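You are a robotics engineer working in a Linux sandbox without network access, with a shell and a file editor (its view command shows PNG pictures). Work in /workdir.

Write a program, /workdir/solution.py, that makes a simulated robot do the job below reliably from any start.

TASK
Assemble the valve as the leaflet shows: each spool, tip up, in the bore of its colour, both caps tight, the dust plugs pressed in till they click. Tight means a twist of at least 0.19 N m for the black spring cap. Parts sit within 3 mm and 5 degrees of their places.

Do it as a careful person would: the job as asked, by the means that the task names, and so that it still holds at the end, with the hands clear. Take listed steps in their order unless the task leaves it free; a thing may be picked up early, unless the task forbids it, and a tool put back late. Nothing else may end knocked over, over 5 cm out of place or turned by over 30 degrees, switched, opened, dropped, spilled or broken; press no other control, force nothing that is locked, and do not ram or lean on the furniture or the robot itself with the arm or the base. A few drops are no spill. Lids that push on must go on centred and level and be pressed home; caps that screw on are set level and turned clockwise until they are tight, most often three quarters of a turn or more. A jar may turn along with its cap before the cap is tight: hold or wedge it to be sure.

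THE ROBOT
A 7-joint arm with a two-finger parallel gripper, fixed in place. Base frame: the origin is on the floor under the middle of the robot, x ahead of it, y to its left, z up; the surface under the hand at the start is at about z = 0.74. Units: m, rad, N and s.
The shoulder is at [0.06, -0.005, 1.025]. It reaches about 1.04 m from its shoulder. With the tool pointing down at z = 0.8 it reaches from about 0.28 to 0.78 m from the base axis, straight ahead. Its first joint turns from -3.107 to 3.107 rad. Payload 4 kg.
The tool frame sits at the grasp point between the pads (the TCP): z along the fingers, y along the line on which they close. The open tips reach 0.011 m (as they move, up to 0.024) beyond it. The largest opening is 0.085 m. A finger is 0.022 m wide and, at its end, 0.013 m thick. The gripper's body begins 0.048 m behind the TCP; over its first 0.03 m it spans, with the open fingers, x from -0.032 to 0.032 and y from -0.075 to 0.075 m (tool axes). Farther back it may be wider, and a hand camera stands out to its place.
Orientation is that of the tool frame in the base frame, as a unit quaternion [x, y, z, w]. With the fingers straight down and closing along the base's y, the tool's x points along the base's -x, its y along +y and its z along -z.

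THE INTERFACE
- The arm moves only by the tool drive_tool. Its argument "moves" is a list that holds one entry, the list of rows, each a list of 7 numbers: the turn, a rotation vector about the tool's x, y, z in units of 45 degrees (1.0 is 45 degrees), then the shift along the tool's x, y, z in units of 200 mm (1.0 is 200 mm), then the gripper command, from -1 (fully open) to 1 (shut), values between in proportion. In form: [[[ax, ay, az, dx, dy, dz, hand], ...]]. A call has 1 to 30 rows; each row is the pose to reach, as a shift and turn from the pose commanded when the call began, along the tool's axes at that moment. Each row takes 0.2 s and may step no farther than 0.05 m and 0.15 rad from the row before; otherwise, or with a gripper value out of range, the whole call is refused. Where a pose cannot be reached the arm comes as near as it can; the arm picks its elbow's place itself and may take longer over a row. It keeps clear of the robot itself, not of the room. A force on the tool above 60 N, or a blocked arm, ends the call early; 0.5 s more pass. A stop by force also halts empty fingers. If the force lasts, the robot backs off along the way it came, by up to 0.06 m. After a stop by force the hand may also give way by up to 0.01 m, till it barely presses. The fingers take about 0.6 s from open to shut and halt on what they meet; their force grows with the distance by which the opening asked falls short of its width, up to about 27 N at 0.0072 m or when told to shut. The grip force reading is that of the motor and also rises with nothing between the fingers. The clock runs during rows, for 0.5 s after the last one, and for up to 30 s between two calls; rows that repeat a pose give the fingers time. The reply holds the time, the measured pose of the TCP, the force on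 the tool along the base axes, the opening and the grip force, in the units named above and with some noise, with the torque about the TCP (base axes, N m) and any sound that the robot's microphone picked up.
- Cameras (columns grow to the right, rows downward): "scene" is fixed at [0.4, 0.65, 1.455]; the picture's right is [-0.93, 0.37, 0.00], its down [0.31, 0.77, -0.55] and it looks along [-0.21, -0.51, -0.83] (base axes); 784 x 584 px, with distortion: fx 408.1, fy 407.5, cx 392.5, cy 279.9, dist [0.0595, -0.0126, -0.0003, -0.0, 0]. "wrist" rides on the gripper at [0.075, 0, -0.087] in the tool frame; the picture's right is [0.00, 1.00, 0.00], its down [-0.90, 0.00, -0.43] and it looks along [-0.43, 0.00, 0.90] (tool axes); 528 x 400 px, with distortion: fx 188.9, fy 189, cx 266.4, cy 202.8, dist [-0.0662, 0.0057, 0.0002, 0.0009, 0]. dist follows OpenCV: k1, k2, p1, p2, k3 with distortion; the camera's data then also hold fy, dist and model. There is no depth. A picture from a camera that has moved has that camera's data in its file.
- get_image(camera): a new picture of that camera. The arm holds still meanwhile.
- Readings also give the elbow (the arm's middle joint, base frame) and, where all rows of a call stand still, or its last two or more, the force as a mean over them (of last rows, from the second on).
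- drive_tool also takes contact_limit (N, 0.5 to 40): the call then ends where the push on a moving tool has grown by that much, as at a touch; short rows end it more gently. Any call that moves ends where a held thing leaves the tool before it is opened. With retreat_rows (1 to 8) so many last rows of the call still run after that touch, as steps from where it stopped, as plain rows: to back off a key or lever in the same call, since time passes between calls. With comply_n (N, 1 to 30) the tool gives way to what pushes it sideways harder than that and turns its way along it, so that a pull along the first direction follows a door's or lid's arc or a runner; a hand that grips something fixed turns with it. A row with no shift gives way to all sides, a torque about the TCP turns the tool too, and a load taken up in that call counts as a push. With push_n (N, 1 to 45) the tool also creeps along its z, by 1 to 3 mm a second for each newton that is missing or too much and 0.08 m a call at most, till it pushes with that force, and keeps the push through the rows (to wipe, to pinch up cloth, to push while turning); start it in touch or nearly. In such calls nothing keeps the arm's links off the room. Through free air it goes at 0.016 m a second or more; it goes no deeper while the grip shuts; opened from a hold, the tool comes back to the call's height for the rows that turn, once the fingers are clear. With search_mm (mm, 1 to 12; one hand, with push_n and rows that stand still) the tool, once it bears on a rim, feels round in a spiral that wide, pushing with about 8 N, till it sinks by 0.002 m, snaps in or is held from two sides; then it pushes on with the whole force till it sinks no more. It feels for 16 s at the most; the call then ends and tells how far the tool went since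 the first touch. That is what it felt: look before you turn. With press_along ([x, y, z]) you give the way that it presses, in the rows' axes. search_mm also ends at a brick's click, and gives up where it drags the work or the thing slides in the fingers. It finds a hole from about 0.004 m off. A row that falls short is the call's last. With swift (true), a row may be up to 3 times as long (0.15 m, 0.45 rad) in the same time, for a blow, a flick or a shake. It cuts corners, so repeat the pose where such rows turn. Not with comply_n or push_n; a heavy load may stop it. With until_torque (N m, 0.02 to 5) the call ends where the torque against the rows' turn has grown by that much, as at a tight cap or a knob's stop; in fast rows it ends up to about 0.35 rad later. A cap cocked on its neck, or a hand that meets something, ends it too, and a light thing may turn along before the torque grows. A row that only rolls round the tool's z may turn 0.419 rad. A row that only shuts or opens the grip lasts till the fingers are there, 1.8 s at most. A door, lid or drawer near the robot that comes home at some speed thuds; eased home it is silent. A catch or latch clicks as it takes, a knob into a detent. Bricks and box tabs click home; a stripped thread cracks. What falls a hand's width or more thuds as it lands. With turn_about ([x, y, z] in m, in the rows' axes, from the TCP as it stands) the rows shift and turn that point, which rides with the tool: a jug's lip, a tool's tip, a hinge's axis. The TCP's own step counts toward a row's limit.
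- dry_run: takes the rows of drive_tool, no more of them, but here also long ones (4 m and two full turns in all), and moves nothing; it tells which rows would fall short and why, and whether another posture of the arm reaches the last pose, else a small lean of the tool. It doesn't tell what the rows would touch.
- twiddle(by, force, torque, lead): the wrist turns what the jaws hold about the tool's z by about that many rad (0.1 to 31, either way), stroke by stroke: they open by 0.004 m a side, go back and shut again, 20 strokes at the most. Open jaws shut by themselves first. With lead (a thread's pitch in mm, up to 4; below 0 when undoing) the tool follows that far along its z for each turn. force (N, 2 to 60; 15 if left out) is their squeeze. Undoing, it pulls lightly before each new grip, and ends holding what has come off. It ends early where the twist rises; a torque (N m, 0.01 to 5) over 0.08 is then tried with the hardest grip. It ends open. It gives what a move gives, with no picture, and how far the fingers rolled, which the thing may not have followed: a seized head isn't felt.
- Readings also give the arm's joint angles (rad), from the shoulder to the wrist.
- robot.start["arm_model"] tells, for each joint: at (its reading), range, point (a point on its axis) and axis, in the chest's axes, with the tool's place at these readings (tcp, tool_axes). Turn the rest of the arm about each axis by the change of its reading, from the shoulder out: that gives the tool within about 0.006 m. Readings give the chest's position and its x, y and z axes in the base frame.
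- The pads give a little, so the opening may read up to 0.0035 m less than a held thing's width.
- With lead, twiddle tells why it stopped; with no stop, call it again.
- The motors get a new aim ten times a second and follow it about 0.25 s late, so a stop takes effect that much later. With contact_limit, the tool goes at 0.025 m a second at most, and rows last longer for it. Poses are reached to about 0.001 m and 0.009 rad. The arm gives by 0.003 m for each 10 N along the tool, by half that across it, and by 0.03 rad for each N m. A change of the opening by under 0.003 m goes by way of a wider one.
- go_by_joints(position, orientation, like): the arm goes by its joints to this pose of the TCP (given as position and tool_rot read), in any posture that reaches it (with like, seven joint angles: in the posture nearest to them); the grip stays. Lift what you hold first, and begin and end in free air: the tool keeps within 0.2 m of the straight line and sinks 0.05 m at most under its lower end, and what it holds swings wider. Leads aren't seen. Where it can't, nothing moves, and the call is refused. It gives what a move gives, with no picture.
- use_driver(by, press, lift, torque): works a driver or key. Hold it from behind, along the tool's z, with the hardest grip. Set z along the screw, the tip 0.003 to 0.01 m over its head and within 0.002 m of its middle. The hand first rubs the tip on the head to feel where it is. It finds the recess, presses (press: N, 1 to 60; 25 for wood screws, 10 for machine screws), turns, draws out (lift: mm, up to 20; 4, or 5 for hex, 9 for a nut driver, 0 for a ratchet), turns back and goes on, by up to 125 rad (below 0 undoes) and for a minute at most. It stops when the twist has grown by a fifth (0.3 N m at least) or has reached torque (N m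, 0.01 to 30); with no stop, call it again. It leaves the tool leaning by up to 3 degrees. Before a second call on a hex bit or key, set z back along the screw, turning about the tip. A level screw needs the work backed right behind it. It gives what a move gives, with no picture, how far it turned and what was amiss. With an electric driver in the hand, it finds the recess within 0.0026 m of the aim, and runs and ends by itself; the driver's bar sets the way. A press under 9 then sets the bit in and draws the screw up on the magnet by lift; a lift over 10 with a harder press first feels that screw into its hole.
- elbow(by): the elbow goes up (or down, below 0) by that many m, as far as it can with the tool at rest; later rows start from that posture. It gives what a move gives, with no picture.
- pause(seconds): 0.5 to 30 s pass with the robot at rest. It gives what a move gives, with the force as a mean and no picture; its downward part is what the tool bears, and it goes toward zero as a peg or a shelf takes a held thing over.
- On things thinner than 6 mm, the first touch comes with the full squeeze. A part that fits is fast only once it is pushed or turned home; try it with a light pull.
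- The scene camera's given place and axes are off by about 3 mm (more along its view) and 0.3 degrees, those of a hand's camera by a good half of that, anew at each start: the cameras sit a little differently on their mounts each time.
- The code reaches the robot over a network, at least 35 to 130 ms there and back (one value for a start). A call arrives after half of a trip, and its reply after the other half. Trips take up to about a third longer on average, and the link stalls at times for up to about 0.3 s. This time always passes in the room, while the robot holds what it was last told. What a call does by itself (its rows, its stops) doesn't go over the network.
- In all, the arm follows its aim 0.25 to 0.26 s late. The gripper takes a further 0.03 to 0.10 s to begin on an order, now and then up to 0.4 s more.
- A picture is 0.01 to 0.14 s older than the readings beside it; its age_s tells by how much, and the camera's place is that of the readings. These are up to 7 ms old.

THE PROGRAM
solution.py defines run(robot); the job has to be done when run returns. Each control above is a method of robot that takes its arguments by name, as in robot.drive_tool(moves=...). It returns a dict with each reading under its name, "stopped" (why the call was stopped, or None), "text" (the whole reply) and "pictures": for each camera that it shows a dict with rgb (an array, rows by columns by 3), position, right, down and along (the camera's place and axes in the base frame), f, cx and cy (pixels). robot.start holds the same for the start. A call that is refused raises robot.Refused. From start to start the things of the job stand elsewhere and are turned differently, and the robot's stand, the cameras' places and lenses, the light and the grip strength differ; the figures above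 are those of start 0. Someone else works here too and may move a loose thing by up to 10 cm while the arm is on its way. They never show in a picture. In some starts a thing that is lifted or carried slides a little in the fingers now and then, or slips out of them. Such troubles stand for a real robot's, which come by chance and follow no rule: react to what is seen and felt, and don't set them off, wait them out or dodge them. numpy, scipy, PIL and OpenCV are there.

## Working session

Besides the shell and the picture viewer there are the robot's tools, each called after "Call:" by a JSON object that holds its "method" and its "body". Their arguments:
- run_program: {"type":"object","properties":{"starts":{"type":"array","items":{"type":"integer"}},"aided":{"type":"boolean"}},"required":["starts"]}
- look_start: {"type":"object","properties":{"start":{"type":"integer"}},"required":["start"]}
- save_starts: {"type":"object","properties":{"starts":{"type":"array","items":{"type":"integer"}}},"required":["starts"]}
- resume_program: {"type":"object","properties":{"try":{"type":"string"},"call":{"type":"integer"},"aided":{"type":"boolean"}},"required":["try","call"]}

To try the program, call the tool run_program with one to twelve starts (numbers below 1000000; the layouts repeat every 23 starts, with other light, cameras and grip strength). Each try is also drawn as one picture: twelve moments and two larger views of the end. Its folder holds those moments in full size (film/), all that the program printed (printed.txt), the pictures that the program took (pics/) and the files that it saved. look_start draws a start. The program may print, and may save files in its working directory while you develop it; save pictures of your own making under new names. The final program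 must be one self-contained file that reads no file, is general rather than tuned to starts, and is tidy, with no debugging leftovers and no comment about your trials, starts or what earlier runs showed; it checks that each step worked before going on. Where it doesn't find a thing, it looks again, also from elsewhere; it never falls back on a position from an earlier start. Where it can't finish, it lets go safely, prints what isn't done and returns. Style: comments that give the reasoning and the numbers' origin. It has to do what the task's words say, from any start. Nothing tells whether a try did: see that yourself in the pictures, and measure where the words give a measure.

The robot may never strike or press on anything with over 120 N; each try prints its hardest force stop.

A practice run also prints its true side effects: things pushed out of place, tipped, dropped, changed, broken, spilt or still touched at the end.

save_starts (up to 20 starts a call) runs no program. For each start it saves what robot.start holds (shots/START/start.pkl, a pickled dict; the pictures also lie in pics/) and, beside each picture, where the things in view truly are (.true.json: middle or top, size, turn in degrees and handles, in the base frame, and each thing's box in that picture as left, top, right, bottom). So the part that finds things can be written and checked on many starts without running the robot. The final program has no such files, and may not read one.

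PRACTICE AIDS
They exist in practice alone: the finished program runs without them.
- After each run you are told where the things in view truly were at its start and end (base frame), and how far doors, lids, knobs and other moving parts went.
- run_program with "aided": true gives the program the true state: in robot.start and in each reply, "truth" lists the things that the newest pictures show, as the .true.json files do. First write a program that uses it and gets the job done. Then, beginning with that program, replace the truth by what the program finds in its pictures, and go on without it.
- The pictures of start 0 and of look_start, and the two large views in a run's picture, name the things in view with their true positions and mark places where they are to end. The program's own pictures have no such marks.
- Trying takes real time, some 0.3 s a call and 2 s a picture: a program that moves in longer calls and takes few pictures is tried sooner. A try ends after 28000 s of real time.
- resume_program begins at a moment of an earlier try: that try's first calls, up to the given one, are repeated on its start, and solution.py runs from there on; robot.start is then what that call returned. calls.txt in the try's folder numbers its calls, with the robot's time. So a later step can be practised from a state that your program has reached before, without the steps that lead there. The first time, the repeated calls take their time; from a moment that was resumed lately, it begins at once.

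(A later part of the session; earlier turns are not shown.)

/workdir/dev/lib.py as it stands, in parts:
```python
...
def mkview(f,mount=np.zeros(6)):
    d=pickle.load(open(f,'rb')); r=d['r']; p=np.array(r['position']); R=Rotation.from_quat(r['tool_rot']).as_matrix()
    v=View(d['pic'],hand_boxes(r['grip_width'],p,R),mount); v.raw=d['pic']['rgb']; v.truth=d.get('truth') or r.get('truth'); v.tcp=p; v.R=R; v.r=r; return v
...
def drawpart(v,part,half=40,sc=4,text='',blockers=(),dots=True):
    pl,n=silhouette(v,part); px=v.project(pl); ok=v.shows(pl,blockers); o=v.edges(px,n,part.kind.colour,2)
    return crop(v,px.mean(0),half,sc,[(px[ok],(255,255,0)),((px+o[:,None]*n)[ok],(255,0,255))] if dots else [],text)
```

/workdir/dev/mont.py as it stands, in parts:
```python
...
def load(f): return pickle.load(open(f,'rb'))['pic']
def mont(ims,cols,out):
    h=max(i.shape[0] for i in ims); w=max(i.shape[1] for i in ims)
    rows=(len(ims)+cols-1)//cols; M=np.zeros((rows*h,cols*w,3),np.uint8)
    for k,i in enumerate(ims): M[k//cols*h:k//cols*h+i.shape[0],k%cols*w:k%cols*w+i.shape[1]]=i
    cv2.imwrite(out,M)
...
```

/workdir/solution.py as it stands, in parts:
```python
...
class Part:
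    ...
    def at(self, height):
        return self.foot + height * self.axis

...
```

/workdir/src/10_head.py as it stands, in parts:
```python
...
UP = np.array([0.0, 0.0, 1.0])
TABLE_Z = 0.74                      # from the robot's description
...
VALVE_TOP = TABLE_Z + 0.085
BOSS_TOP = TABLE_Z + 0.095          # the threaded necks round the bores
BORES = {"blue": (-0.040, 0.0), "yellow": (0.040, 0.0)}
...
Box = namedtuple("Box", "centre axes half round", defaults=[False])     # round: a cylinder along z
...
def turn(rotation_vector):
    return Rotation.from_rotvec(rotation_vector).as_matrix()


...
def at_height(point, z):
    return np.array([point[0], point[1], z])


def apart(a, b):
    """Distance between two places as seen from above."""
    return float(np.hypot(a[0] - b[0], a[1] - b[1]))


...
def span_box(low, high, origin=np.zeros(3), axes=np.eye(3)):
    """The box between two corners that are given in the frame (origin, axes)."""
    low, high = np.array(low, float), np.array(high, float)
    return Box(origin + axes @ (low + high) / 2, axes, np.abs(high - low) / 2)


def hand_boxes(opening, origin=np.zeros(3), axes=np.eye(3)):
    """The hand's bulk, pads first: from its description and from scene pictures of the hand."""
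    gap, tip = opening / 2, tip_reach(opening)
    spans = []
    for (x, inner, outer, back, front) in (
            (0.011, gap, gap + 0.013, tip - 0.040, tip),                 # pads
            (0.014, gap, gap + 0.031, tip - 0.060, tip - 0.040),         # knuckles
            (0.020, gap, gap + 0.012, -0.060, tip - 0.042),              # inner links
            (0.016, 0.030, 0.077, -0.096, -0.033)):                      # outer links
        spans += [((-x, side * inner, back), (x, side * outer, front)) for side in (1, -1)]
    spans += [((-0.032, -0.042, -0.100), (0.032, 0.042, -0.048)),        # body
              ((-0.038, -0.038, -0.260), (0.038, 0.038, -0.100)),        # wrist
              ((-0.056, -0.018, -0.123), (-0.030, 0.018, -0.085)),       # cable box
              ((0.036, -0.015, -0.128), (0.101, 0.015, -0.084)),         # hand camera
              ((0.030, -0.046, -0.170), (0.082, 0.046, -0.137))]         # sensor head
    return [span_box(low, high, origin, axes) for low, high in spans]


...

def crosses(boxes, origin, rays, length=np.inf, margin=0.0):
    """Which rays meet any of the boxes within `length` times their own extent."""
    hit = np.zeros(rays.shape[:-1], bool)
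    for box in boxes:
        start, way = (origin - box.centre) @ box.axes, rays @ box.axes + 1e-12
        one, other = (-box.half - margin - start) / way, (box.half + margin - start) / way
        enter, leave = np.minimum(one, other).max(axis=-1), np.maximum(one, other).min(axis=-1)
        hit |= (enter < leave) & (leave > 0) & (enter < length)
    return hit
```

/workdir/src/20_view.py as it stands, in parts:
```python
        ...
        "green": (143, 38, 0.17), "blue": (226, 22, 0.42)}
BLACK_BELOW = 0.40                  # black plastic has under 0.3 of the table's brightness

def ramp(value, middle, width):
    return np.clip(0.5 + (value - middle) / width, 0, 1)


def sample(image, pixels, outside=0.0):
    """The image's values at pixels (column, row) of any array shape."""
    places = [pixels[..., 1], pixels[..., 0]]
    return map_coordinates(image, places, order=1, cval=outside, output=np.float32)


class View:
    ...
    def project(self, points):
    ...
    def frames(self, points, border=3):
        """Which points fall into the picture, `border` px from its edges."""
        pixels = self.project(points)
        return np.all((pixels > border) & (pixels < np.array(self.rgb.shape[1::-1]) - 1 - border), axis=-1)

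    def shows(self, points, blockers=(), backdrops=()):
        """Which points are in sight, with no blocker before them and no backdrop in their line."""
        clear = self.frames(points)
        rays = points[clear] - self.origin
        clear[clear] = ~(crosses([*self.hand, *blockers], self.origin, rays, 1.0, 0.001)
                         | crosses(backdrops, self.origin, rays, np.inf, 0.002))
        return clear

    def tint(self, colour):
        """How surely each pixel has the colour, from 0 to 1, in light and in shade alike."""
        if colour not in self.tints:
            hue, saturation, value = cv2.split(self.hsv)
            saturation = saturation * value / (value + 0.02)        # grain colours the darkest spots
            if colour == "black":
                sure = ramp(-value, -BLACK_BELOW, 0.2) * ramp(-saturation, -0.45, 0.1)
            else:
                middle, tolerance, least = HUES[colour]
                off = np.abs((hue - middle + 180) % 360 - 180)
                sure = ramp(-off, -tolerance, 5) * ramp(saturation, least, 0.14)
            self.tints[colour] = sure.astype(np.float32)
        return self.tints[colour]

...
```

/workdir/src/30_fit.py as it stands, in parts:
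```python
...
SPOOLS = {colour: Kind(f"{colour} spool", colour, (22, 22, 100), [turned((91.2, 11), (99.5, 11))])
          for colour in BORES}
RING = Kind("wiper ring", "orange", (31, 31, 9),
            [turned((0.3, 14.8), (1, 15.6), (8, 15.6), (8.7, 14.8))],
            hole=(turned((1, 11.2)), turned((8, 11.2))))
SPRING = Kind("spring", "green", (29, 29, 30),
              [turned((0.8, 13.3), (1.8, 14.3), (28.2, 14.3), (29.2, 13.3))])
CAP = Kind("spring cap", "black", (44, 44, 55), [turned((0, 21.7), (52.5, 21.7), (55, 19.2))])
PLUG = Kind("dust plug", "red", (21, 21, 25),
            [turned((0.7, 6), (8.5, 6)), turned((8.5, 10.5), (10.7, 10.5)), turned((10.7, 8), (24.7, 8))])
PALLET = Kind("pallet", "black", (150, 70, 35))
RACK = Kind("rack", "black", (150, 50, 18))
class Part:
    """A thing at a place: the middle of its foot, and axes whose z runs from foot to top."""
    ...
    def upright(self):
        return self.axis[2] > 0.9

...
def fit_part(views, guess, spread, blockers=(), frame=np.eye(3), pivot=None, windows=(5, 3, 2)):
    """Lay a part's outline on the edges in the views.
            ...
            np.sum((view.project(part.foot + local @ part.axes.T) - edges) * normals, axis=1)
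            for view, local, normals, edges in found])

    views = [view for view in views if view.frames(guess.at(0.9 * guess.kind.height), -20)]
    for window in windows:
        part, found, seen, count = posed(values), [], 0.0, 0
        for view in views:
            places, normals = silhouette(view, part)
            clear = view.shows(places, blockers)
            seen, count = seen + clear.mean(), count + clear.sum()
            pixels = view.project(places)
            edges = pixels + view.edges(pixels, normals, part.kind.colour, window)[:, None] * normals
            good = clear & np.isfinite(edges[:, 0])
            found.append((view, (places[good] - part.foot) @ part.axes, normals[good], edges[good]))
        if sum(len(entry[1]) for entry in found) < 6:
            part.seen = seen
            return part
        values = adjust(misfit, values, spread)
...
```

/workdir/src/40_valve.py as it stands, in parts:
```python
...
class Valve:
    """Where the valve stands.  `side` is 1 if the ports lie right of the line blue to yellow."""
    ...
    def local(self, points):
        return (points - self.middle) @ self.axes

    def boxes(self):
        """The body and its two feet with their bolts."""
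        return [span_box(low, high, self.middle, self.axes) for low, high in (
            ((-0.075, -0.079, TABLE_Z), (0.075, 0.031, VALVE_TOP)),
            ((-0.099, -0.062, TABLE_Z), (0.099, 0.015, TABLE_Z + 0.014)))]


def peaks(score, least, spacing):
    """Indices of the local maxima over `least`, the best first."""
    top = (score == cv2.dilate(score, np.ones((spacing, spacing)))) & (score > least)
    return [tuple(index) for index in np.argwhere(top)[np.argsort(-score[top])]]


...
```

View /workdir/view/a.png

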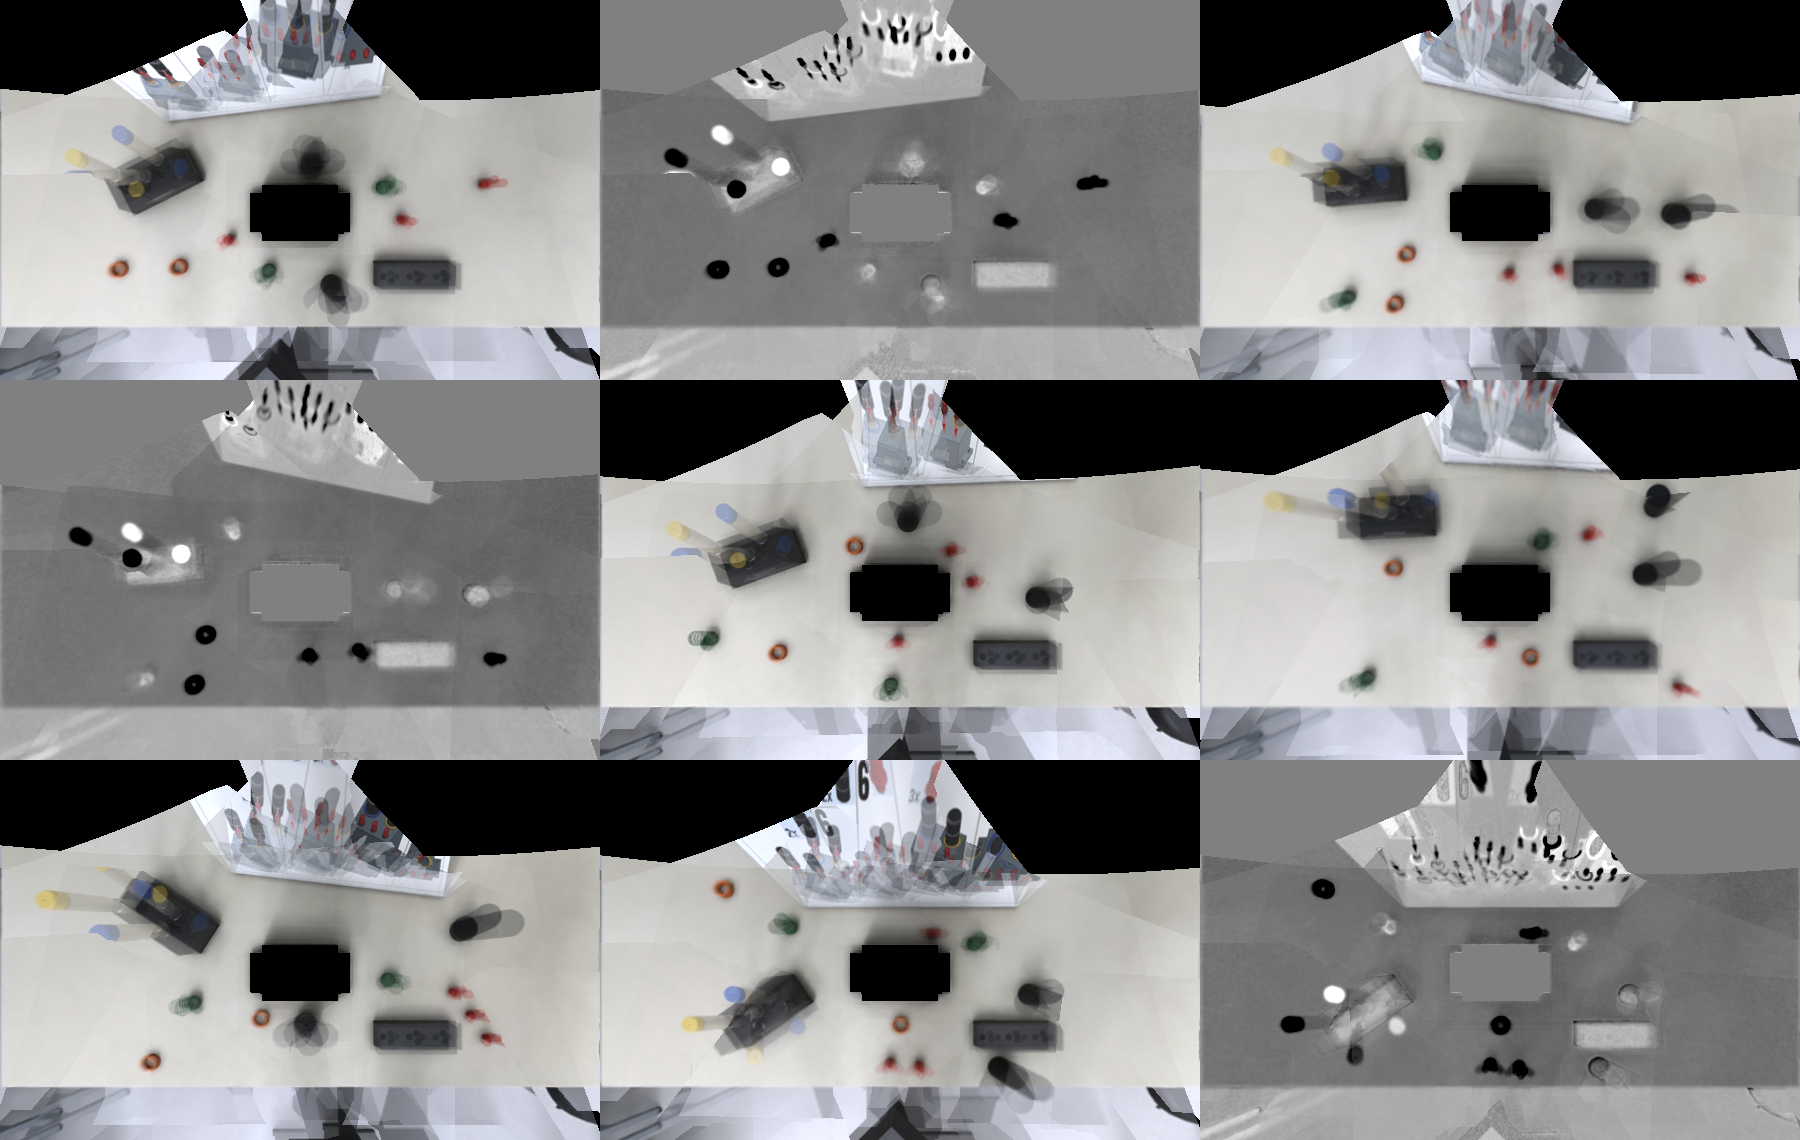

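```bash
cd /workdir && python3 - <<'E'
s=open('/workdir/src/30_fit.py').read()
s=s.replace("            clear = view.shows(places, blockers)\n","            clear = view.shows(places, blockers, part.kind.colour)\n")
open('/workdir/src/30_fit.py','w').write(s)
s=open('/workdir/src/20_view.py').read()
a=s.index('    def shows'); b=s.index('    def tint')
s=s[:a]+'''    def shows(self, points, blockers=(), colour=None):
        """Which points are in sight.  Black can't be told in front of a blocker's shade either."""
        clear = self.frames(points)
        rays, length = points[clear] - self.origin, np.inf if colour == "black" else 1.0
        clear[clear] = ~(crosses(self.hand, self.origin, rays, 1.0, 0.001)
                         | crosses(blockers, self.origin, rays, length, 0.001))
        return clear

'''+s[b:]
open('/workdir/src/20_view.py','w').write(s)
E
cat > src/45_bench.py <<'E'
# ---------------------------------------------------------------------------- the bench

CELL = 0.002                        # of the plan on which things are searched for
STOCK = {SPOOLS["blue"]: 1, SPOOLS["yellow"]: 1, PALLET: 1, RACK: 1, RING: 2, SPRING: 2, PLUG: 3, CAP: 2}
SPOOL_SINK = 0.022                  # a spool stands this deep in its pallet
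LEAFLET = (0.420, 0.193, 0.265)     # its width, and how far back and up its top edge lies


def stencil(reach, yaw=0.0):
    """Coordinates of a square patch of the plan, in a frame turned by `yaw`."""
    u, v = np.mgrid[-int(reach / CELL):int(reach / CELL) + 1, -int(reach / CELL):int(reach / CELL) + 1] * CELL
    return u * np.cos(yaw) + v * np.sin(yaw), v * np.cos(yaw) - u * np.sin(yaw)


def mean_over(plan, patch):
    return cv2.filter2D(plan, -1, patch / patch.sum(), borderType=cv2.BORDER_CONSTANT)


def mosaic(views, images, points, blockers, colour=None):
    """The mean of the images at each point over the views that show it, and where any does."""
    total, count = np.zeros((2, *points.shape[:-1]), np.float32)
    for view, image in zip(views, images):
        clear = view.shows(points, blockers, colour)
        total[clear] += sample(image, view.project(points[clear]))
        count += clear
    return total / np.maximum(count, 1), count > 0


class Bench:
    """What stands where on the table, as far as the pictures have shown."""

    def __init__(self, valve):
        self.valve = valve
        self.grid = valve.place(*np.ogrid[-0.6:0.6:CELL, -0.3:0.4:CELL], 0.0)
        self.leaflet = []           # its box, if it stands near enough to be seen
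        self.bare = None            # where the plan showed nothing but table
        self.loose = []
        self.fitted = []

    def fixtures(self):
        return self.valve.boxes() + self.leaflet

    def obstacles(self, *but):
        necks = [Box(self.valve.place(*bore, VALVE_TOP), np.eye(3),
                     np.array([0.017, 0.017, BOSS_TOP - VALVE_TOP]), True) for bore in BORES.values()]
        return self.fixtures() + necks + [part.box() for part in self.loose + self.fitted
                                          if part not in but]

    def ground(self, points):
        """Height of the level surface under each point."""
        height = np.full(points.shape[:-1], TABLE_Z)
        for box in self.valve.boxes() + [part.box() for part in self.loose if not part.kind.round]:
            over = np.all(np.abs((points - box.centre) @ box.axes)[..., :2] < box.half[:2], axis=-1)
            height[over] = np.maximum(height[over], box.centre[2] + box.half[2])
        return height

    def missing(self, kind):
        return STOCK[kind] - sum(part.kind is kind for part in self.loose + self.fitted)

    def chart(self, views):
        """Find the bare table and the leaflet's foot: paper and floor are bluer than the table."""
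        points, blockers = self.grid + TABLE_Z * UP, self.valve.boxes()
        blueness, known = mosaic(views, [(view.rgb[..., 2] - view.rgb[..., 0]) / (view.hsv[..., 2] + 0.05)
                                         for view in views], points, blockers)
        blueness -= np.median(blueness[known])
        self.bare = known & (np.abs(blueness) < 0.05)
        paper, best = (ramp(blueness, 0.06, 0.06) * known).astype(np.float32), 0.15
        behind = self.valve.local(self.grid)[..., 1] > 0.04
        for yaw in np.radians(np.arange(-24, 25, 1.5)):
            u, v = stencil(0.215, yaw)
            strip = (np.abs(u) < LEAFLET[0] / 2) & (np.abs(v) < 0.010)
            score = behind * (mean_over(2 * paper - known, strip & (v > 0))
                              - mean_over(paper, strip & (v < 0)))
            if score.max() > best:
                best, foot = score.max(), points[np.unravel_index(score.argmax(), score.shape)]
                slope = turn([-np.arctan2(*LEAFLET[1:]), 0, 0])
                self.leaflet = [span_box((-0.215, -0.002, 0), (0.215, 0.12, np.hypot(*LEAFLET[1:])),
                                         foot, self.valve.axes @ turn(yaw * UP) @ slope)]

    def candidates(self, views, kind):
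        """Places where a patch of the kind's colour and size stands out, the best first."""
        # A cap's side mirrors the table, so black things are sought by their top.
        height = {"black": kind.height, "blue": 0.09, "yellow": 0.09}.get(kind.colour, kind.height / 2)
        near = np.any([np.linalg.norm((self.grid - view.origin)[..., :2], axis=-1)
                       < 1.8 * (view.origin[2] - TABLE_Z) for view in views], axis=0)
        points = self.grid[near]
        points[:, 2] = height + (self.ground(points) if kind.round and kind.colour not in BORES else TABLE_Z)
        blockers = self.fixtures() + [part.box() for part in self.loose + self.fitted
                                      if kind.colour in (part.kind.colour, "black")]
        plan = np.zeros(near.shape, np.float32)
        plan[near] = mosaic(views, [view.tint(kind.colour) for view in views], points,
                            blockers, kind.colour)[0]
        found = []
        for yaw in [0] if kind.round else np.radians(np.arange(0, 180, 6)):
            u, v = stencil(kind.radius + 0.025, yaw)
            out = np.hypot(u, v) - kind.radius if kind.round else \
                np.maximum(np.abs(u) - kind.half[0], np.abs(v) - kind.half[1])
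            score = mean_over(plan, out < -0.001) - mean_over(plan, (out > 0.004) & (out < 0.012))
            found += [(score[index], self.grid[index], yaw) for index in peaks(score, 0.12, 9)[:8]]
        return [entry[1:] for entry in sorted(found, key=lambda entry: -entry[0])[:8]]

    def refit(self, views, part, shift=0.005, lift=0.0005, **options):
        """Fit a thing that stands or lies on the bench near its given place."""
        stands = part.kind.round and abs(part.axis[2]) > 0.9
        frame = np.eye(3) if stands or not part.kind.round else \
            turn(np.arctan2(part.axis[1], part.axis[0]) * UP)
        tilt = 0.1 if part.kind.round and not stands else 0
        others = [other.box() for other in self.loose + self.fitted
                  if other.kind is not part.kind or apart(other.middle, part.middle) > part.kind.radius]
        if part.kind.colour in BORES or part.foot[2] > TABLE_Z + 0.01:
            others = [box for box in others if box.round]
        fixtures = self.fixtures() if part.middle[2] < VALVE_TOP or part.kind.colour != "black" else []
        return fit_part(views, part, [shift, shift, lift, 0, tilt, 0 if stands else 0.3],
                        fixtures + others, frame, **options)

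    def identify(self, views, kind, place, yaw):
        """The pose, upright or not, that best explains the patch at a place."""
        ground = float(self.ground(place)) if kind.round else TABLE_Z
        if kind.colour in BORES and any(part.kind is PALLET and apart(part.foot, place) < 0.05
                                        for part in self.loose):
            ground = TABLE_Z + PALLET.height - SPOOL_SINK
        lift = (0.01 if len(views) > 1 else 0.001) if kind.round else 0
        spin = np.sign(self.valve.side) * yaw + self.valve.yaw
        best = self.refit(views, Part(kind, at_height(place, ground), turn(spin * UP)), 0.01, lift,
                          windows=(8, 5, 3, 2))
        if best.match < 0.85 and kind in (SPRING, CAP, PLUG):
            others = [turn(azimuth * UP) @ turn([0, np.radians(95 if kind is PLUG else 90), 0])
                      for azimuth in np.radians(np.arange(0, 360 if kind is PLUG else 180, 30))]
            for axes in others + [turn([np.pi, 0, 0])] * (kind is PLUG):
                middle = at_height(place, ground + (kind.radius if axes[2, 2] > -0.9 else kind.height / 2))
                other = self.refit(views, Part(kind, middle - axes[:, 2] * kind.height / 2, axes), 0.01, 0.002)
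                if other.match > best.match + (0.1 if best.upright() else 0) and other.seen > 0.4:
                    best = other
        return best

    def search(self, views):
        """Look in the views for whatever has no known place."""
        for kind in STOCK:
            if self.missing(kind) <= 0:
                continue
            tried, found = [], []
            for place, yaw in self.candidates(views, kind):
                if all(apart(place, other) > kind.radius for other in tried):
                    part = self.identify(views, kind, place, yaw)
                    tried.append(place)
                    if part.match > 0.55 and part.seen > 0.4:
                        found.append(part)
                        tried.append(part.middle)
                if sum(part.match > 0.75 for part in found) >= self.missing(kind):
                    break
            for part in sorted(found, key=lambda part: -part.match):
                if self.missing(kind) > 0 and all(
                        other.kind is not kind or apart(other.middle, part.middle) > kind.radius
                        for other in self.loose + self.fitted):
                    self.loose.append(part)


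E
cat > dev/t6.py <<'E'
exec(open('dev/lib.py').read())
from multiprocessing import Pool
C=pickle.load(open('dev/cal012.pkl','rb'))
def one(s):
    d,mid,yaw,m,T=C[s]; V=[mkview(f,m) for f in sorted(glob.glob(d+'/00*.pkl'))]; b=Bench(Valve(mid,yaw)); t=time.time(); b.chart(V); t1=time.time(); b.search(V); t2=time.time()
    lf=[t for t in T if t['name']=='leaflet'][0]; o=f'{s} t {t1-t:.1f} {t2-t1:.1f} '
    if b.leaflet:
        L=b.leaflet[0]; foot=L.centre-L.axes@[0,.059,L.half[2]]; A=turn(np.radians(lf['yaw'])*UP); o+=f"leaf {((foot-lf['centre'])@A+[0,.0965,0])[:2]*1e3} {np.degrees(np.arctan2(L.axes[1,0],L.axes[0,0]))-lf['yaw']:.1f} "
    o+=' MISSING %s'%[k.name for k in STOCK if b.missing(k)>0] if any(b.missing(k)>0 for k in STOCK) else ''
    for p in b.loose:
        t=min(T,key=lambda t:apart(t['centre'],p.middle)); e=np.linalg.norm(np.array(t['centre'])-p.middle)*1e3
        o+=f" {p.kind.name[-4:]} {p.match:.2f}"+(f"[e{e:.1f} seen{p.seen:.1f} tilt {np.degrees(np.arccos(p.axis[2].clip(-1,1))):.0f} {t['name'][:8]}]" if e>2.5 or not p.upright() else '')
    return o
with Pool(4) as P:
    for o in P.map(one,sorted(C)): print(o)
E
nproc; OMP_NUM_THREADS=1 python3 dev/t6.py
```

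```text
2
0 t 9.3 54.9 leaf [5.35 5.27] 0.5  MISSING ['pallet'] pool 0.99 pool 0.91 rack 0.89 ring 0.82 ring 0.78 ring 0.97 ring 0.96 plug 1.00 plug 0.99 plug 0.99  cap 0.98  cap 0.79
1 t 8.7 53.5 leaf [-4.96  4.32] 0.0  pool 0.95 pool 0.90 llet 0.90 rack 0.88 ring 0.68 ring 0.65 ring 0.96 ring 0.74 plug 1.00 plug 0.98 plug 0.96  cap 1.00  cap 0.98
2 t 9.7 54.2 leaf [-0.16  2.89] -0.5  MISSING ['pallet'] pool 0.98 pool 0.96 rack 0.89 ring 0.90 ring 0.87 ring 0.98 ring 0.96 plug 1.00 plug 1.00 plug 0.98  cap 0.98  cap 0.98
3 t 8.7 56.1 leaf [-0.44  5.07] 0.0  pool 0.88 pool 0.96 llet 0.78 rack 0.84 ring 0.70 ring 0.69 ring 0.90 ring 0.76 plug 1.00 plug 0.99 plug 0.97  cap 1.00  cap 0.99
4 t 7.5 52.5 leaf [1.19 4.33] -0.5  pool 0.97 pool 0.97 llet 0.71 rack 0.91 ring 0.91 ring 0.89 ring 0.96 ring 0.92 plug 1.00 plug 1.00 plug 0.99  cap 1.00  cap 0.93
5 t 8.2 54.4 leaf [2.27 4.72] 1.0  pool 0.95 pool 0.83[e122.3 seen0.6 tilt 0 black sp] llet 0.86 rack 0.90 ring 0.83 ring 0.77 ring 0.98 ring 0.97 plug 1.00 plug 1.00 plug 1.00  cap 0.96  cap 0.91
6 t 8.2 52.9 leaf [-1.24  3.97] 0.0  pool 0.96 pool 0.98 llet 0.86 rack 0.92 ring 0.83 ring 0.76 ring 0.94 ring 0.91 plug 1.00 plug 1.00 plug 0.96  cap 0.99  cap 0.91
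7 t 8.2 53.1 leaf [-3.09  6.61] 0.5  MISSING ['pallet'] pool 0.93 pool 1.00 rack 0.90 ring 0.86 ring 0.69 ring 0.93 ring 0.90 plug 1.00 plug 0.99 plug 0.99  cap 1.00  cap 0.98
8 t 8.0 51.5 leaf [-2.65  4.1 ] 0.0  pool 0.91 pool 0.95 llet 0.90 rack 0.86 ring 0.82 ring 0.80 ring 0.92 ring 0.89 plug 1.00 plug 1.00 plug 1.00  cap 0.99  cap 0.93
9 t 7.5 50.8 leaf [1.01 5.13] 0.5  pool 0.92 pool 0.94 llet 0.89 rack 0.91 ring 0.79 ring 0.73 ring 0.92 ring 0.92 plug 1.00 plug 0.99 plug 0.98  cap 0.98  cap 0.93
10 t 7.5 51.9 leaf [-1.55  4.48] -1.0  pool 0.94 pool 0.97 llet 0.82 rack 0.86 ring 0.89 ring 0.88 ring 0.94 ring 0.93 plug 1.00 plug 1.00 plug 1.00  cap 0.99  cap 0.98
11 t 7.8 54.5 leaf [9.24 3.53] 1.0  pool 0.90 pool 0.98 llet 0.69 rack 0.89 ring 0.83 ring 0.81 ring 0.97 ring 0.90 plug 0.99 plug 0.99 plug 0.98[e1.2 seen4.0 tilt 99 red dust]  cap 0.99  cap 0.96
14 t 7.5 43.8 leaf [-0.4   3.57] 0.0  MISSING ['pallet'] pool 0.88 pool 0.93 rack 0.84 ring 0.84 ring 0.77 ring 0.95 ring 0.94 plug 0.99 plug 0.98 plug 0.96  cap 0.99  cap 0.91
16 t 6.8 42.1 leaf [-4.96  4.42] -0.0  MISSING ['pallet'] pool 0.90 pool 0.93 rack 0.85 ring 0.99 ring 0.85 ring 0.98 ring 0.92 plug 1.00 plug 1.00 plug 1.00  cap 0.98  cap 0.91
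18 t 6.1 44.9 leaf [-9.28  4.21] 1.0  pool 0.80 pool 0.93 llet 0.69 rack 0.76 ring 0.87 ring 0.68 ring 0.93 ring 0.92 plug 1.00 plug 0.98 plug 0.95  cap 0.94  cap 0.72
```

```bash
cd /workdir && python3 - <<'E'
s=open('/workdir/src/10_head.py').read()
a=s.index('def crosses'); 
s=s[:a]+'''def crosses(boxes, origin, rays, length=np.inf, margin=0.0):
    """Which rays meet any of the boxes within `length` times their own extent."""
    hit = np.zeros(len(rays), bool)
    for box in boxes:
        start, way = (origin - box.centre) @ box.axes, box.axes.T @ rays.T + 1e-12
        one, other = ((side * (box.half + margin) - start)[:, None] / way for side in (-1, 1))
        enter, leave = np.minimum(one, other).max(axis=0), np.maximum(one, other).min(axis=0)
        hit |= (enter < leave) & (leave > 0) & (enter < length)
    return hit


'''
open('/workdir/src/10_head.py','w').write(s)
s=open('/workdir/src/45_bench.py').read()
s=s.replace("CELL = 0.002 ","CELL = 0.003 ")
a=s.index('def mosaic'); b=s.index('class Bench')
s=s[:a]+'''def mosaic(views, images, points, blockers, colour=None):
    """The mean of the images at each point over the views that show it, and where any does."""
    values = np.array([sample(image, view.project(points)) for view, image in zip(views, images)])
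    clear, lit = np.zeros(values.shape, bool), values.any(axis=0)
    clear[:, lit] = [view.shows(points[lit], blockers, colour) for view in views]
    return np.sum(values * clear, axis=0) / clear.sum(axis=0).clip(1), clear.any(axis=0)


'''+s[b:]
s=s.replace("peaks(score, 0.12, 9)","peaks(score, 0.12, 7)")
open('/workdir/src/45_bench.py','w').write(s)
E
cat > dev/t7.py <<'E'
exec(open('dev/lib.py').read())
C=pickle.load(open('dev/cal012.pkl','rb'))
import cProfile,pstats
ims=[]
for s in (0,14,5):
    d,mid,yaw,m,T=C[s]; V=[mkview(f,m) for f in sorted(glob.glob(d+'/00*.pkl'))]; b=Bench(Valve(mid,yaw)); b.chart(V)
    if s==5:
        pr=cProfile.Profile(); pr.enable(); b.chart(V); b.search(V); pr.disable(); pstats.Stats(pr).sort_stats('tottime').print_stats(7)
        p=b.loose[1]; print(p.foot,[(c[0]) for c in b.candidates(V,SPOOLS['yellow'])])
        ims+=[drawpart(v,p,50,3) for v in V if v.frames(p.at(.1))][:3]; continue
    t=[t for t in T if 'pallet' in t['name']][0]; print(t['centre'],t['yaw'],[(c[0][:2],round(np.degrees(c[1]+yaw))) for c in b.candidates(V,PALLET)][:3])
    p=b.refit(V,Part(PALLET,at_height(t['centre'],.74),turn(np.radians(t['yaw'])*UP))); print(p.foot,p.match,p.seen)
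    for v in V[1:4]:
        ims.append(drawpart(v,p,75,2)); v.raw=np.repeat((v.tint('black')*255).astype(np.uint8)[...,None],3,2); ims.append(drawpart(v,p,75,2,dots=False))
mont(ims,6,'view/a.png')
E
python3 dev/t7.py 2>&1 | grep -v '^$'
```

```text
[0.277, 0.622, 0.757] -18.0 [(array([0.31, 0.61]), -21), (array([0.28, 0.62]), -15), (array([0.31, 0.61]), -15)]
[0.28 0.62 0.74] 0.7962466487935657 3.1083333333333334
[0.16, 0.547, 0.757] -9.0 [(array([0.19, 0.54]), -15), (array([0.19, 0.55]), -9), (array([0.19, 0.54]), -3)]
[0.16 0.55 0.74] 0.6262626262626263 3.3
         415807 function calls in 5.859 seconds
   Ordered by: internal time
   List reduced from 209 to 7 due to restriction <7>
   ncalls  tottime  percall  cumtime  percall filename:lineno(function)
      198    1.650    0.008    1.650    0.008 {filter2D}
     4209    1.025    0.000    1.252    0.000 <string>:189(project)
      702    0.498    0.001    0.916    0.001 <string>:135(crosses)
     1215    0.443    0.000    0.443    0.000 {built-in method scipy.ndimage._nd_image.geometric_transform}
    22419    0.387    0.000    0.387    0.000 {method 'reduce' of 'numpy.ufunc' objects}
    21042    0.253    0.000    0.253    0.000 <string>:140(<genexpr>)
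      344    0.114    0.000    0.189    0.001 <string>:215(tint)
[0.7  0.44 0.75] [array([ 0.76, -0.08,  0.  ]), array([0.62, 0.13, 0.  ]), array([0.58, 0.12, 0.  ]), array([0.58, 0.14, 0.  ]), array([0.61, 0.15, 0.  ])]
```

View /workdir/view/a.png

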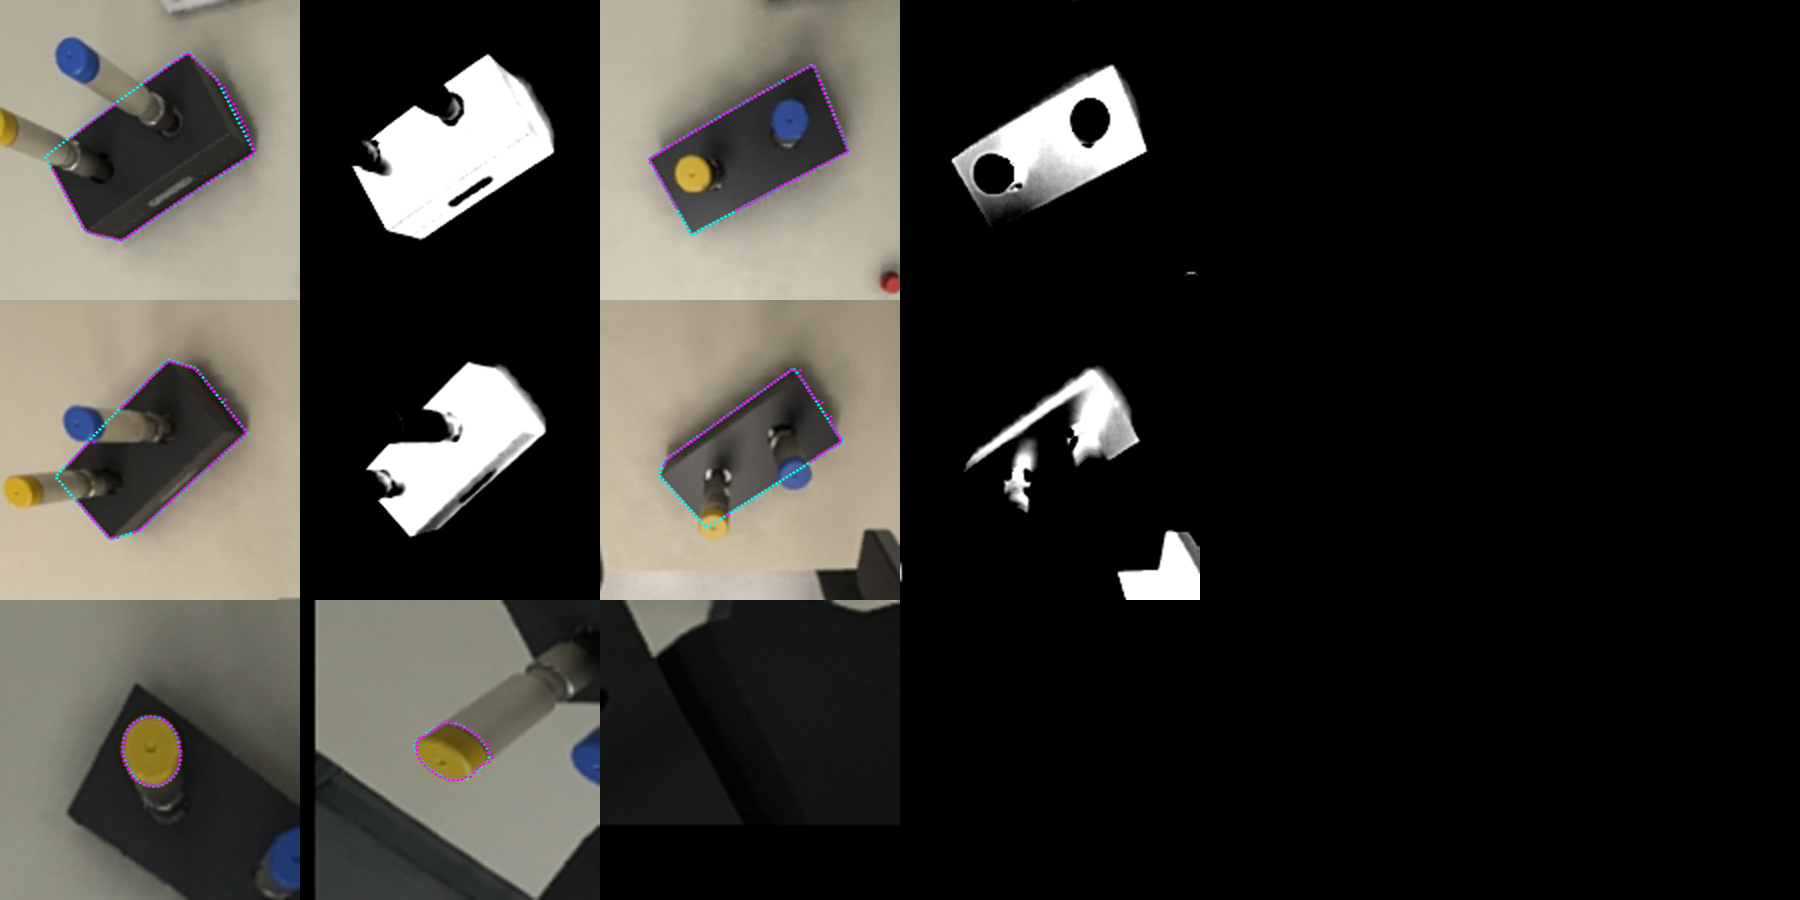

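```bash
cd /workdir && python3 - <<'E'
s=open('/workdir/src/20_view.py').read()
s=s.replace("BLACK_BELOW = 0.40                  # black plastic has under 0.3 of the table's brightness","BLACK_BELOW = 0.55                  # black plastic has 0.25 of the table's brightness, 0.5 in a sheen")
s=s.replace("ramp(-value, -BLACK_BELOW, 0.2)","ramp(-value, -BLACK_BELOW, 0.5)")
open('/workdir/src/20_view.py','w').write(s)
s=open('/workdir/src/45_bench.py').read()
s=s.replace("if all(apart(place, other) > kind.radius for other in tried):","if all(apart(place, other) > 0.012 for other in tried):")
s=s.replace("if sum(part.match > 0.75 for part in found) >= self.missing(kind):","if sum(part.match > 0.75 and part.seen > 0.9 for part in found) >= self.missing(kind):")
s=s.replace("key=lambda part: -part.match)","key=lambda part: -part.match * min(part.seen, 1))")
s=s.replace("span_box((-0.215, -0.002, 0), (0.215, 0.12,","span_box((-0.22, -0.005, 0), (0.22, 0.12,")
open('/workdir/src/45_bench.py','w').write(s)
E
sed -i 's/Pool(4)/Pool(2)/; s/\[0,.059,/[0,.0575,/' dev/t6.py; OMP_NUM_THREADS=1 python3 dev/t6.py | cut -c1-230
cat > dev/t8.py <<'E'
exec(open('dev/lib.py').read())
C=pickle.load(open('dev/cal012.pkl','rb'))
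ims=[]
for s in (5,14):
    d,mid,yaw,m,T=C[s]; V=[mkview(f,m) for f in sorted(glob.glob(d+'/00*.pkl'))]; b=Bench(Valve(mid,yaw)); b.chart(V)
    for v in (V[3],V[5],V[6]):
        px=np.stack(np.meshgrid(np.arange(528.),np.arange(400.)),-1).reshape(-1,1,2); n=cv2.undistortPoints(px,v.lens,v.dist).reshape(-1,2); R=np.c_[n,np.ones(len(n))]@v.axes.T
        with np.errstate(all='ignore'): L=np.where(R[:,2]<0,(TABLE_Z-v.origin[2])/R[:,2],9)
        im=v.raw[:,:,::-1].copy(); h=crosses(b.leaflet,v.origin,R,L).reshape(400,528); im[h]=im[h]*[.6,1,.6]; h=crosses(v.hand,v.origin,R).reshape(400,528); im[h]=im[h]*[1,1,.5]+[0,0,90]; ims.append(im)
mont(ims,3,'view/a.png')
E
python3 dev/t8.py
```

```text
0 t 1.5 11.1 leaf [5.35 5.27] 0.5  MISSING ['pallet'] pool 0.99 pool 0.93 rack 0.84 ring 0.82 ring 0.78 ring 0.97 ring 0.96 plug 1.00 plug 0.99 plug 0.99  cap 0.91  cap 0.68
1 t 1.4 7.6 leaf [-4.96  4.32] 0.0  pool 0.95 pool 0.90 llet 0.84 rack 0.84 ring 0.68 ring 0.65 ring 0.96 ring 0.74 plug 1.00 plug 0.98 plug 0.96  cap 1.00  cap 0.92
2 t 1.5 7.5 leaf [-3.19  2.  ] -0.5  MISSING ['pallet'] pool 0.98 pool 0.96 rack 0.86 ring 0.90 ring 0.87 ring 0.98 ring 0.96 plug 1.00 plug 1.00 plug 0.98  cap 0.96  cap 0.90
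3 t 1.4 7.2 leaf [-9.53  6.6 ] 0.0  MISSING ['blue spool'] pool 0.96 llet 0.66 rack 0.87 ring 0.70 ring 0.69 ring 0.90 ring 0.77 plug 1.00 plug 0.99 plug 0.97  cap 0.99  cap 0.97
4 t 1.1 8.4 leaf [3.25 6.26] -0.5  pool 0.97 pool 0.97 llet 0.71 rack 0.79 ring 0.91 ring 0.89 ring 0.96 ring 0.92 plug 1.00 plug 1.00 plug 0.99  cap 1.00  cap 0.88
5 t 1.4 6.7 leaf [-0.83  5.35] 1.0  pool 0.95 pool 0.99 llet 0.70 rack 0.83 ring 0.83 ring 0.77 ring 0.98 ring 0.97 plug 1.00 plug 1.00 plug 1.00  cap 0.98  cap 0.87
6 t 1.4 7.3 leaf [-15.27   3.7 ] 0.0  MISSING ['pallet'] pool 0.96 pool 0.98 rack 0.89 ring 0.83 ring 0.76 ring 0.94 ring 0.91 plug 1.00 plug 1.00 plug 0.96  cap 0.98  cap 0.88
7 t 1.5 6.8 leaf [-4.09  6.58] 0.5  pool 0.93 pool 1.00 llet 0.76 rack 0.87 ring 0.86 ring 0.69 ring 0.93 ring 0.90 plug 1.00 plug 0.99 plug 0.99  cap 1.00  cap 0.91
8 t 1.3 7.4 leaf [-3.65  3.1 ] 0.0  pool 0.93 pool 0.95 llet 0.82 rack 0.82 ring 0.82 ring 0.80 ring 0.93 ring 0.89 plug 1.00 plug 1.00 plug 1.00  cap 0.99  cap 0.85
9 t 0.9 5.1 leaf [-0.98  5.27] 0.5  pool 0.92 pool 0.96 llet 0.80 rack 0.85 ring 0.79 ring 0.73 ring 0.92 ring 0.92 plug 1.00 plug 0.99 plug 0.98  cap 0.99  cap 0.87
10 t 1.0 5.3 leaf [5.52 4.62] -1.0  MISSING ['pallet'] pool 0.94 pool 0.98 rack 0.83 ring 0.89 ring 0.88 ring 0.94 ring 0.93 plug 1.00 plug 1.00 plug 1.00  cap 0.98  cap 0.97
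11 t 1.0 6.3 leaf [-8.82  2.16] 1.0  pool 0.93 pool 0.98 llet 0.71 rack 0.85 ring 0.83 ring 0.81 ring 0.97 ring 0.90 plug 0.99 plug 0.99 plug 0.98[e1.2 seen4.0 tilt 99 red dust]  cap 0.91  cap 0.90
14 t 0.9 7.6 leaf [0.6  3.57] 0.0  MISSING ['pallet'] pool 0.88 pool 0.93 rack 0.75 ring 0.85 ring 0.77 ring 0.95 ring 0.94 plug 0.99 plug 0.98 plug 0.96  cap 0.93  cap 0.85
16 t 1.2 5.1 leaf [5.23 4.  ] -0.0  MISSING ['pallet'] pool 0.90 pool 0.93 rack 0.80 ring 0.99 ring 0.85 ring 0.98 ring 0.92 plug 1.00 plug 1.00 plug 1.00  cap 0.93  cap 0.90
18 t 0.9 8.9 leaf [-13.37   4.71] 1.0  pool 0.81 pool 0.93 llet 0.66 rack 0.77 ring 0.87 ring 0.68 ring 0.93 ring 0.92 plug 1.00 plug 0.98 plug 0.95  cap 0.83  cap 0.59
```

View /workdir/view/a.png

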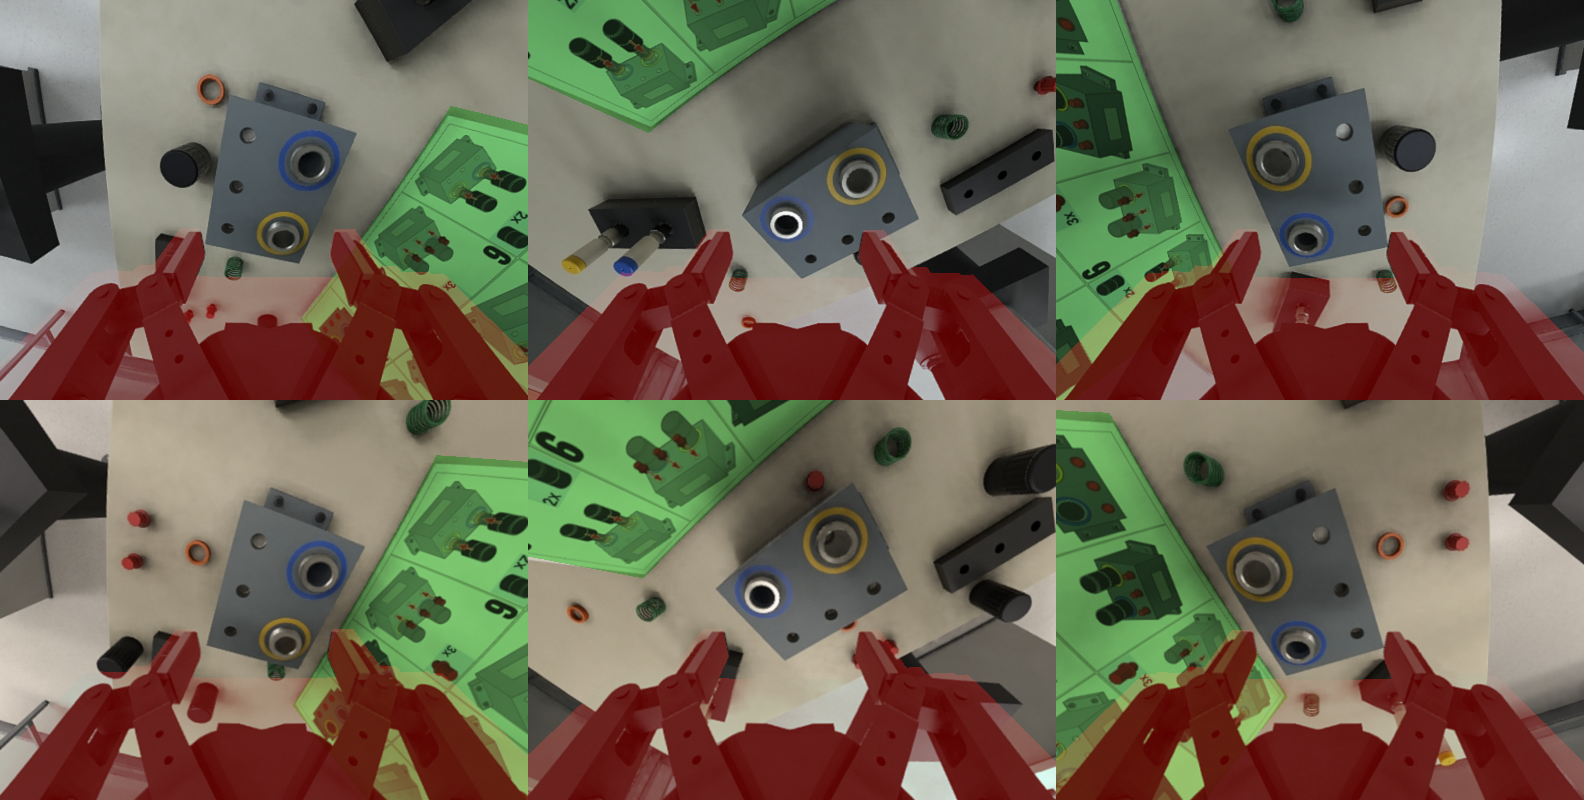

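```bash
cd /workdir && python3 - <<'E'
s=open('/workdir/src/10_head.py').read()
s=s.replace("""    spans += [((-0.032, -0.042, -0.100), (0.032, 0.042, -0.048)),        # body
""","""    spans += [((-0.020, -0.042, -0.100), (0.020, 0.042, -0.048)),        # body, bevelled
              ((-0.032, -0.042, -0.100), (0.032, 0.042, -0.057)),
""")
open('/workdir/src/10_head.py','w').write(s)
s=open('/workdir/src/20_view.py').read()
s=s.replace("BLACK_BELOW = 0.55                  # black plastic has 0.25 of the table's brightness, 0.5 in a sheen\n","")
s=s.replace("""                sure = ramp(-value, -BLACK_BELOW, 0.5) * ramp(-saturation, -0.45, 0.1)
""","""                # Black plastic has 0.25 of the table's brightness.  In a sheen it has up to 0.6,
                # like a shadow, but is then faintly blue, though less so than the valve.
                sheen = ramp(-value, -0.64, 0.1) * ramp(-np.abs(saturation - 0.16), -0.09, 0.04) \\
                    * (np.abs(hue - 240) < 50)
                sure = np.maximum(ramp(-value, -0.4, 0.2) * ramp(-saturation, -0.45, 0.1), sheen)
""")
open('/workdir/src/20_view.py','w').write(s)
s=open('/workdir/src/45_bench.py').read()
s=s.replace("""        # A cap's side mirrors the table, so black things are sought by their top.
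        height = {"black": kind.height, "blue": 0.09, "yellow": 0.09}.get(kind.colour, kind.height / 2)
""","""        # A cap's side mirrors the table, so it is sought by its top, like a spool by its tip.
        height = 0.105 if kind.colour in BORES else kind.height if kind is CAP else kind.height / 2
""")
s=s.replace("""            score = mean_over(plan, out < -0.001) - mean_over(plan, (out > 0.004) & (out < 0.012))""","""            score = mean_over(plan, out < -0.001) - mean_over(plan, (out > 0.005) & (out < 0.02))""")
open('/workdir/src/45_bench.py','w').write(s)
E
OMP_NUM_THREADS=1 python3 dev/t6.py | cut -c1-230 | sed 's/leaf [^M]*[0-9]  / /'
```

```text
0 t 1.0 5.9  MISSING ['pallet'] pool 0.99 pool 0.93 rack 0.99 ring 0.82 ring 0.78 ring 0.96 ring 0.95 plug 1.00 plug 0.99 plug 0.99  cap 0.98  cap 0.79
1 t 1.0 5.5  cap 0.98
2 t 1.0 5.1  cap 0.98
3 t 1.2 5.2  cap 0.99
4 t 1.0 5.2  cap 0.92
5 t 1.0 5.0  cap 0.91
6 t 1.0 4.9  cap 0.90
7 t 1.0 5.2  cap 0.98
8 t 1.0 5.5  cap 0.92
9 t 1.0 5.1  cap 0.93
10 t 1.0 5.3  cap 0.98
11 t 1.0 5.9  cap 0.96
14 t 1.0 5.0  cap 0.93
16 t 1.0 4.9  MISSING ['pallet'] pool 0.90 pool 0.93 rack 0.92 ring 0.99 ring 0.85 ring 0.98 ring 0.92 plug 1.00 plug 1.00 plug 1.00  cap 0.98  cap 0.93
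18 t 1.0 7.7  cap 0.72
```

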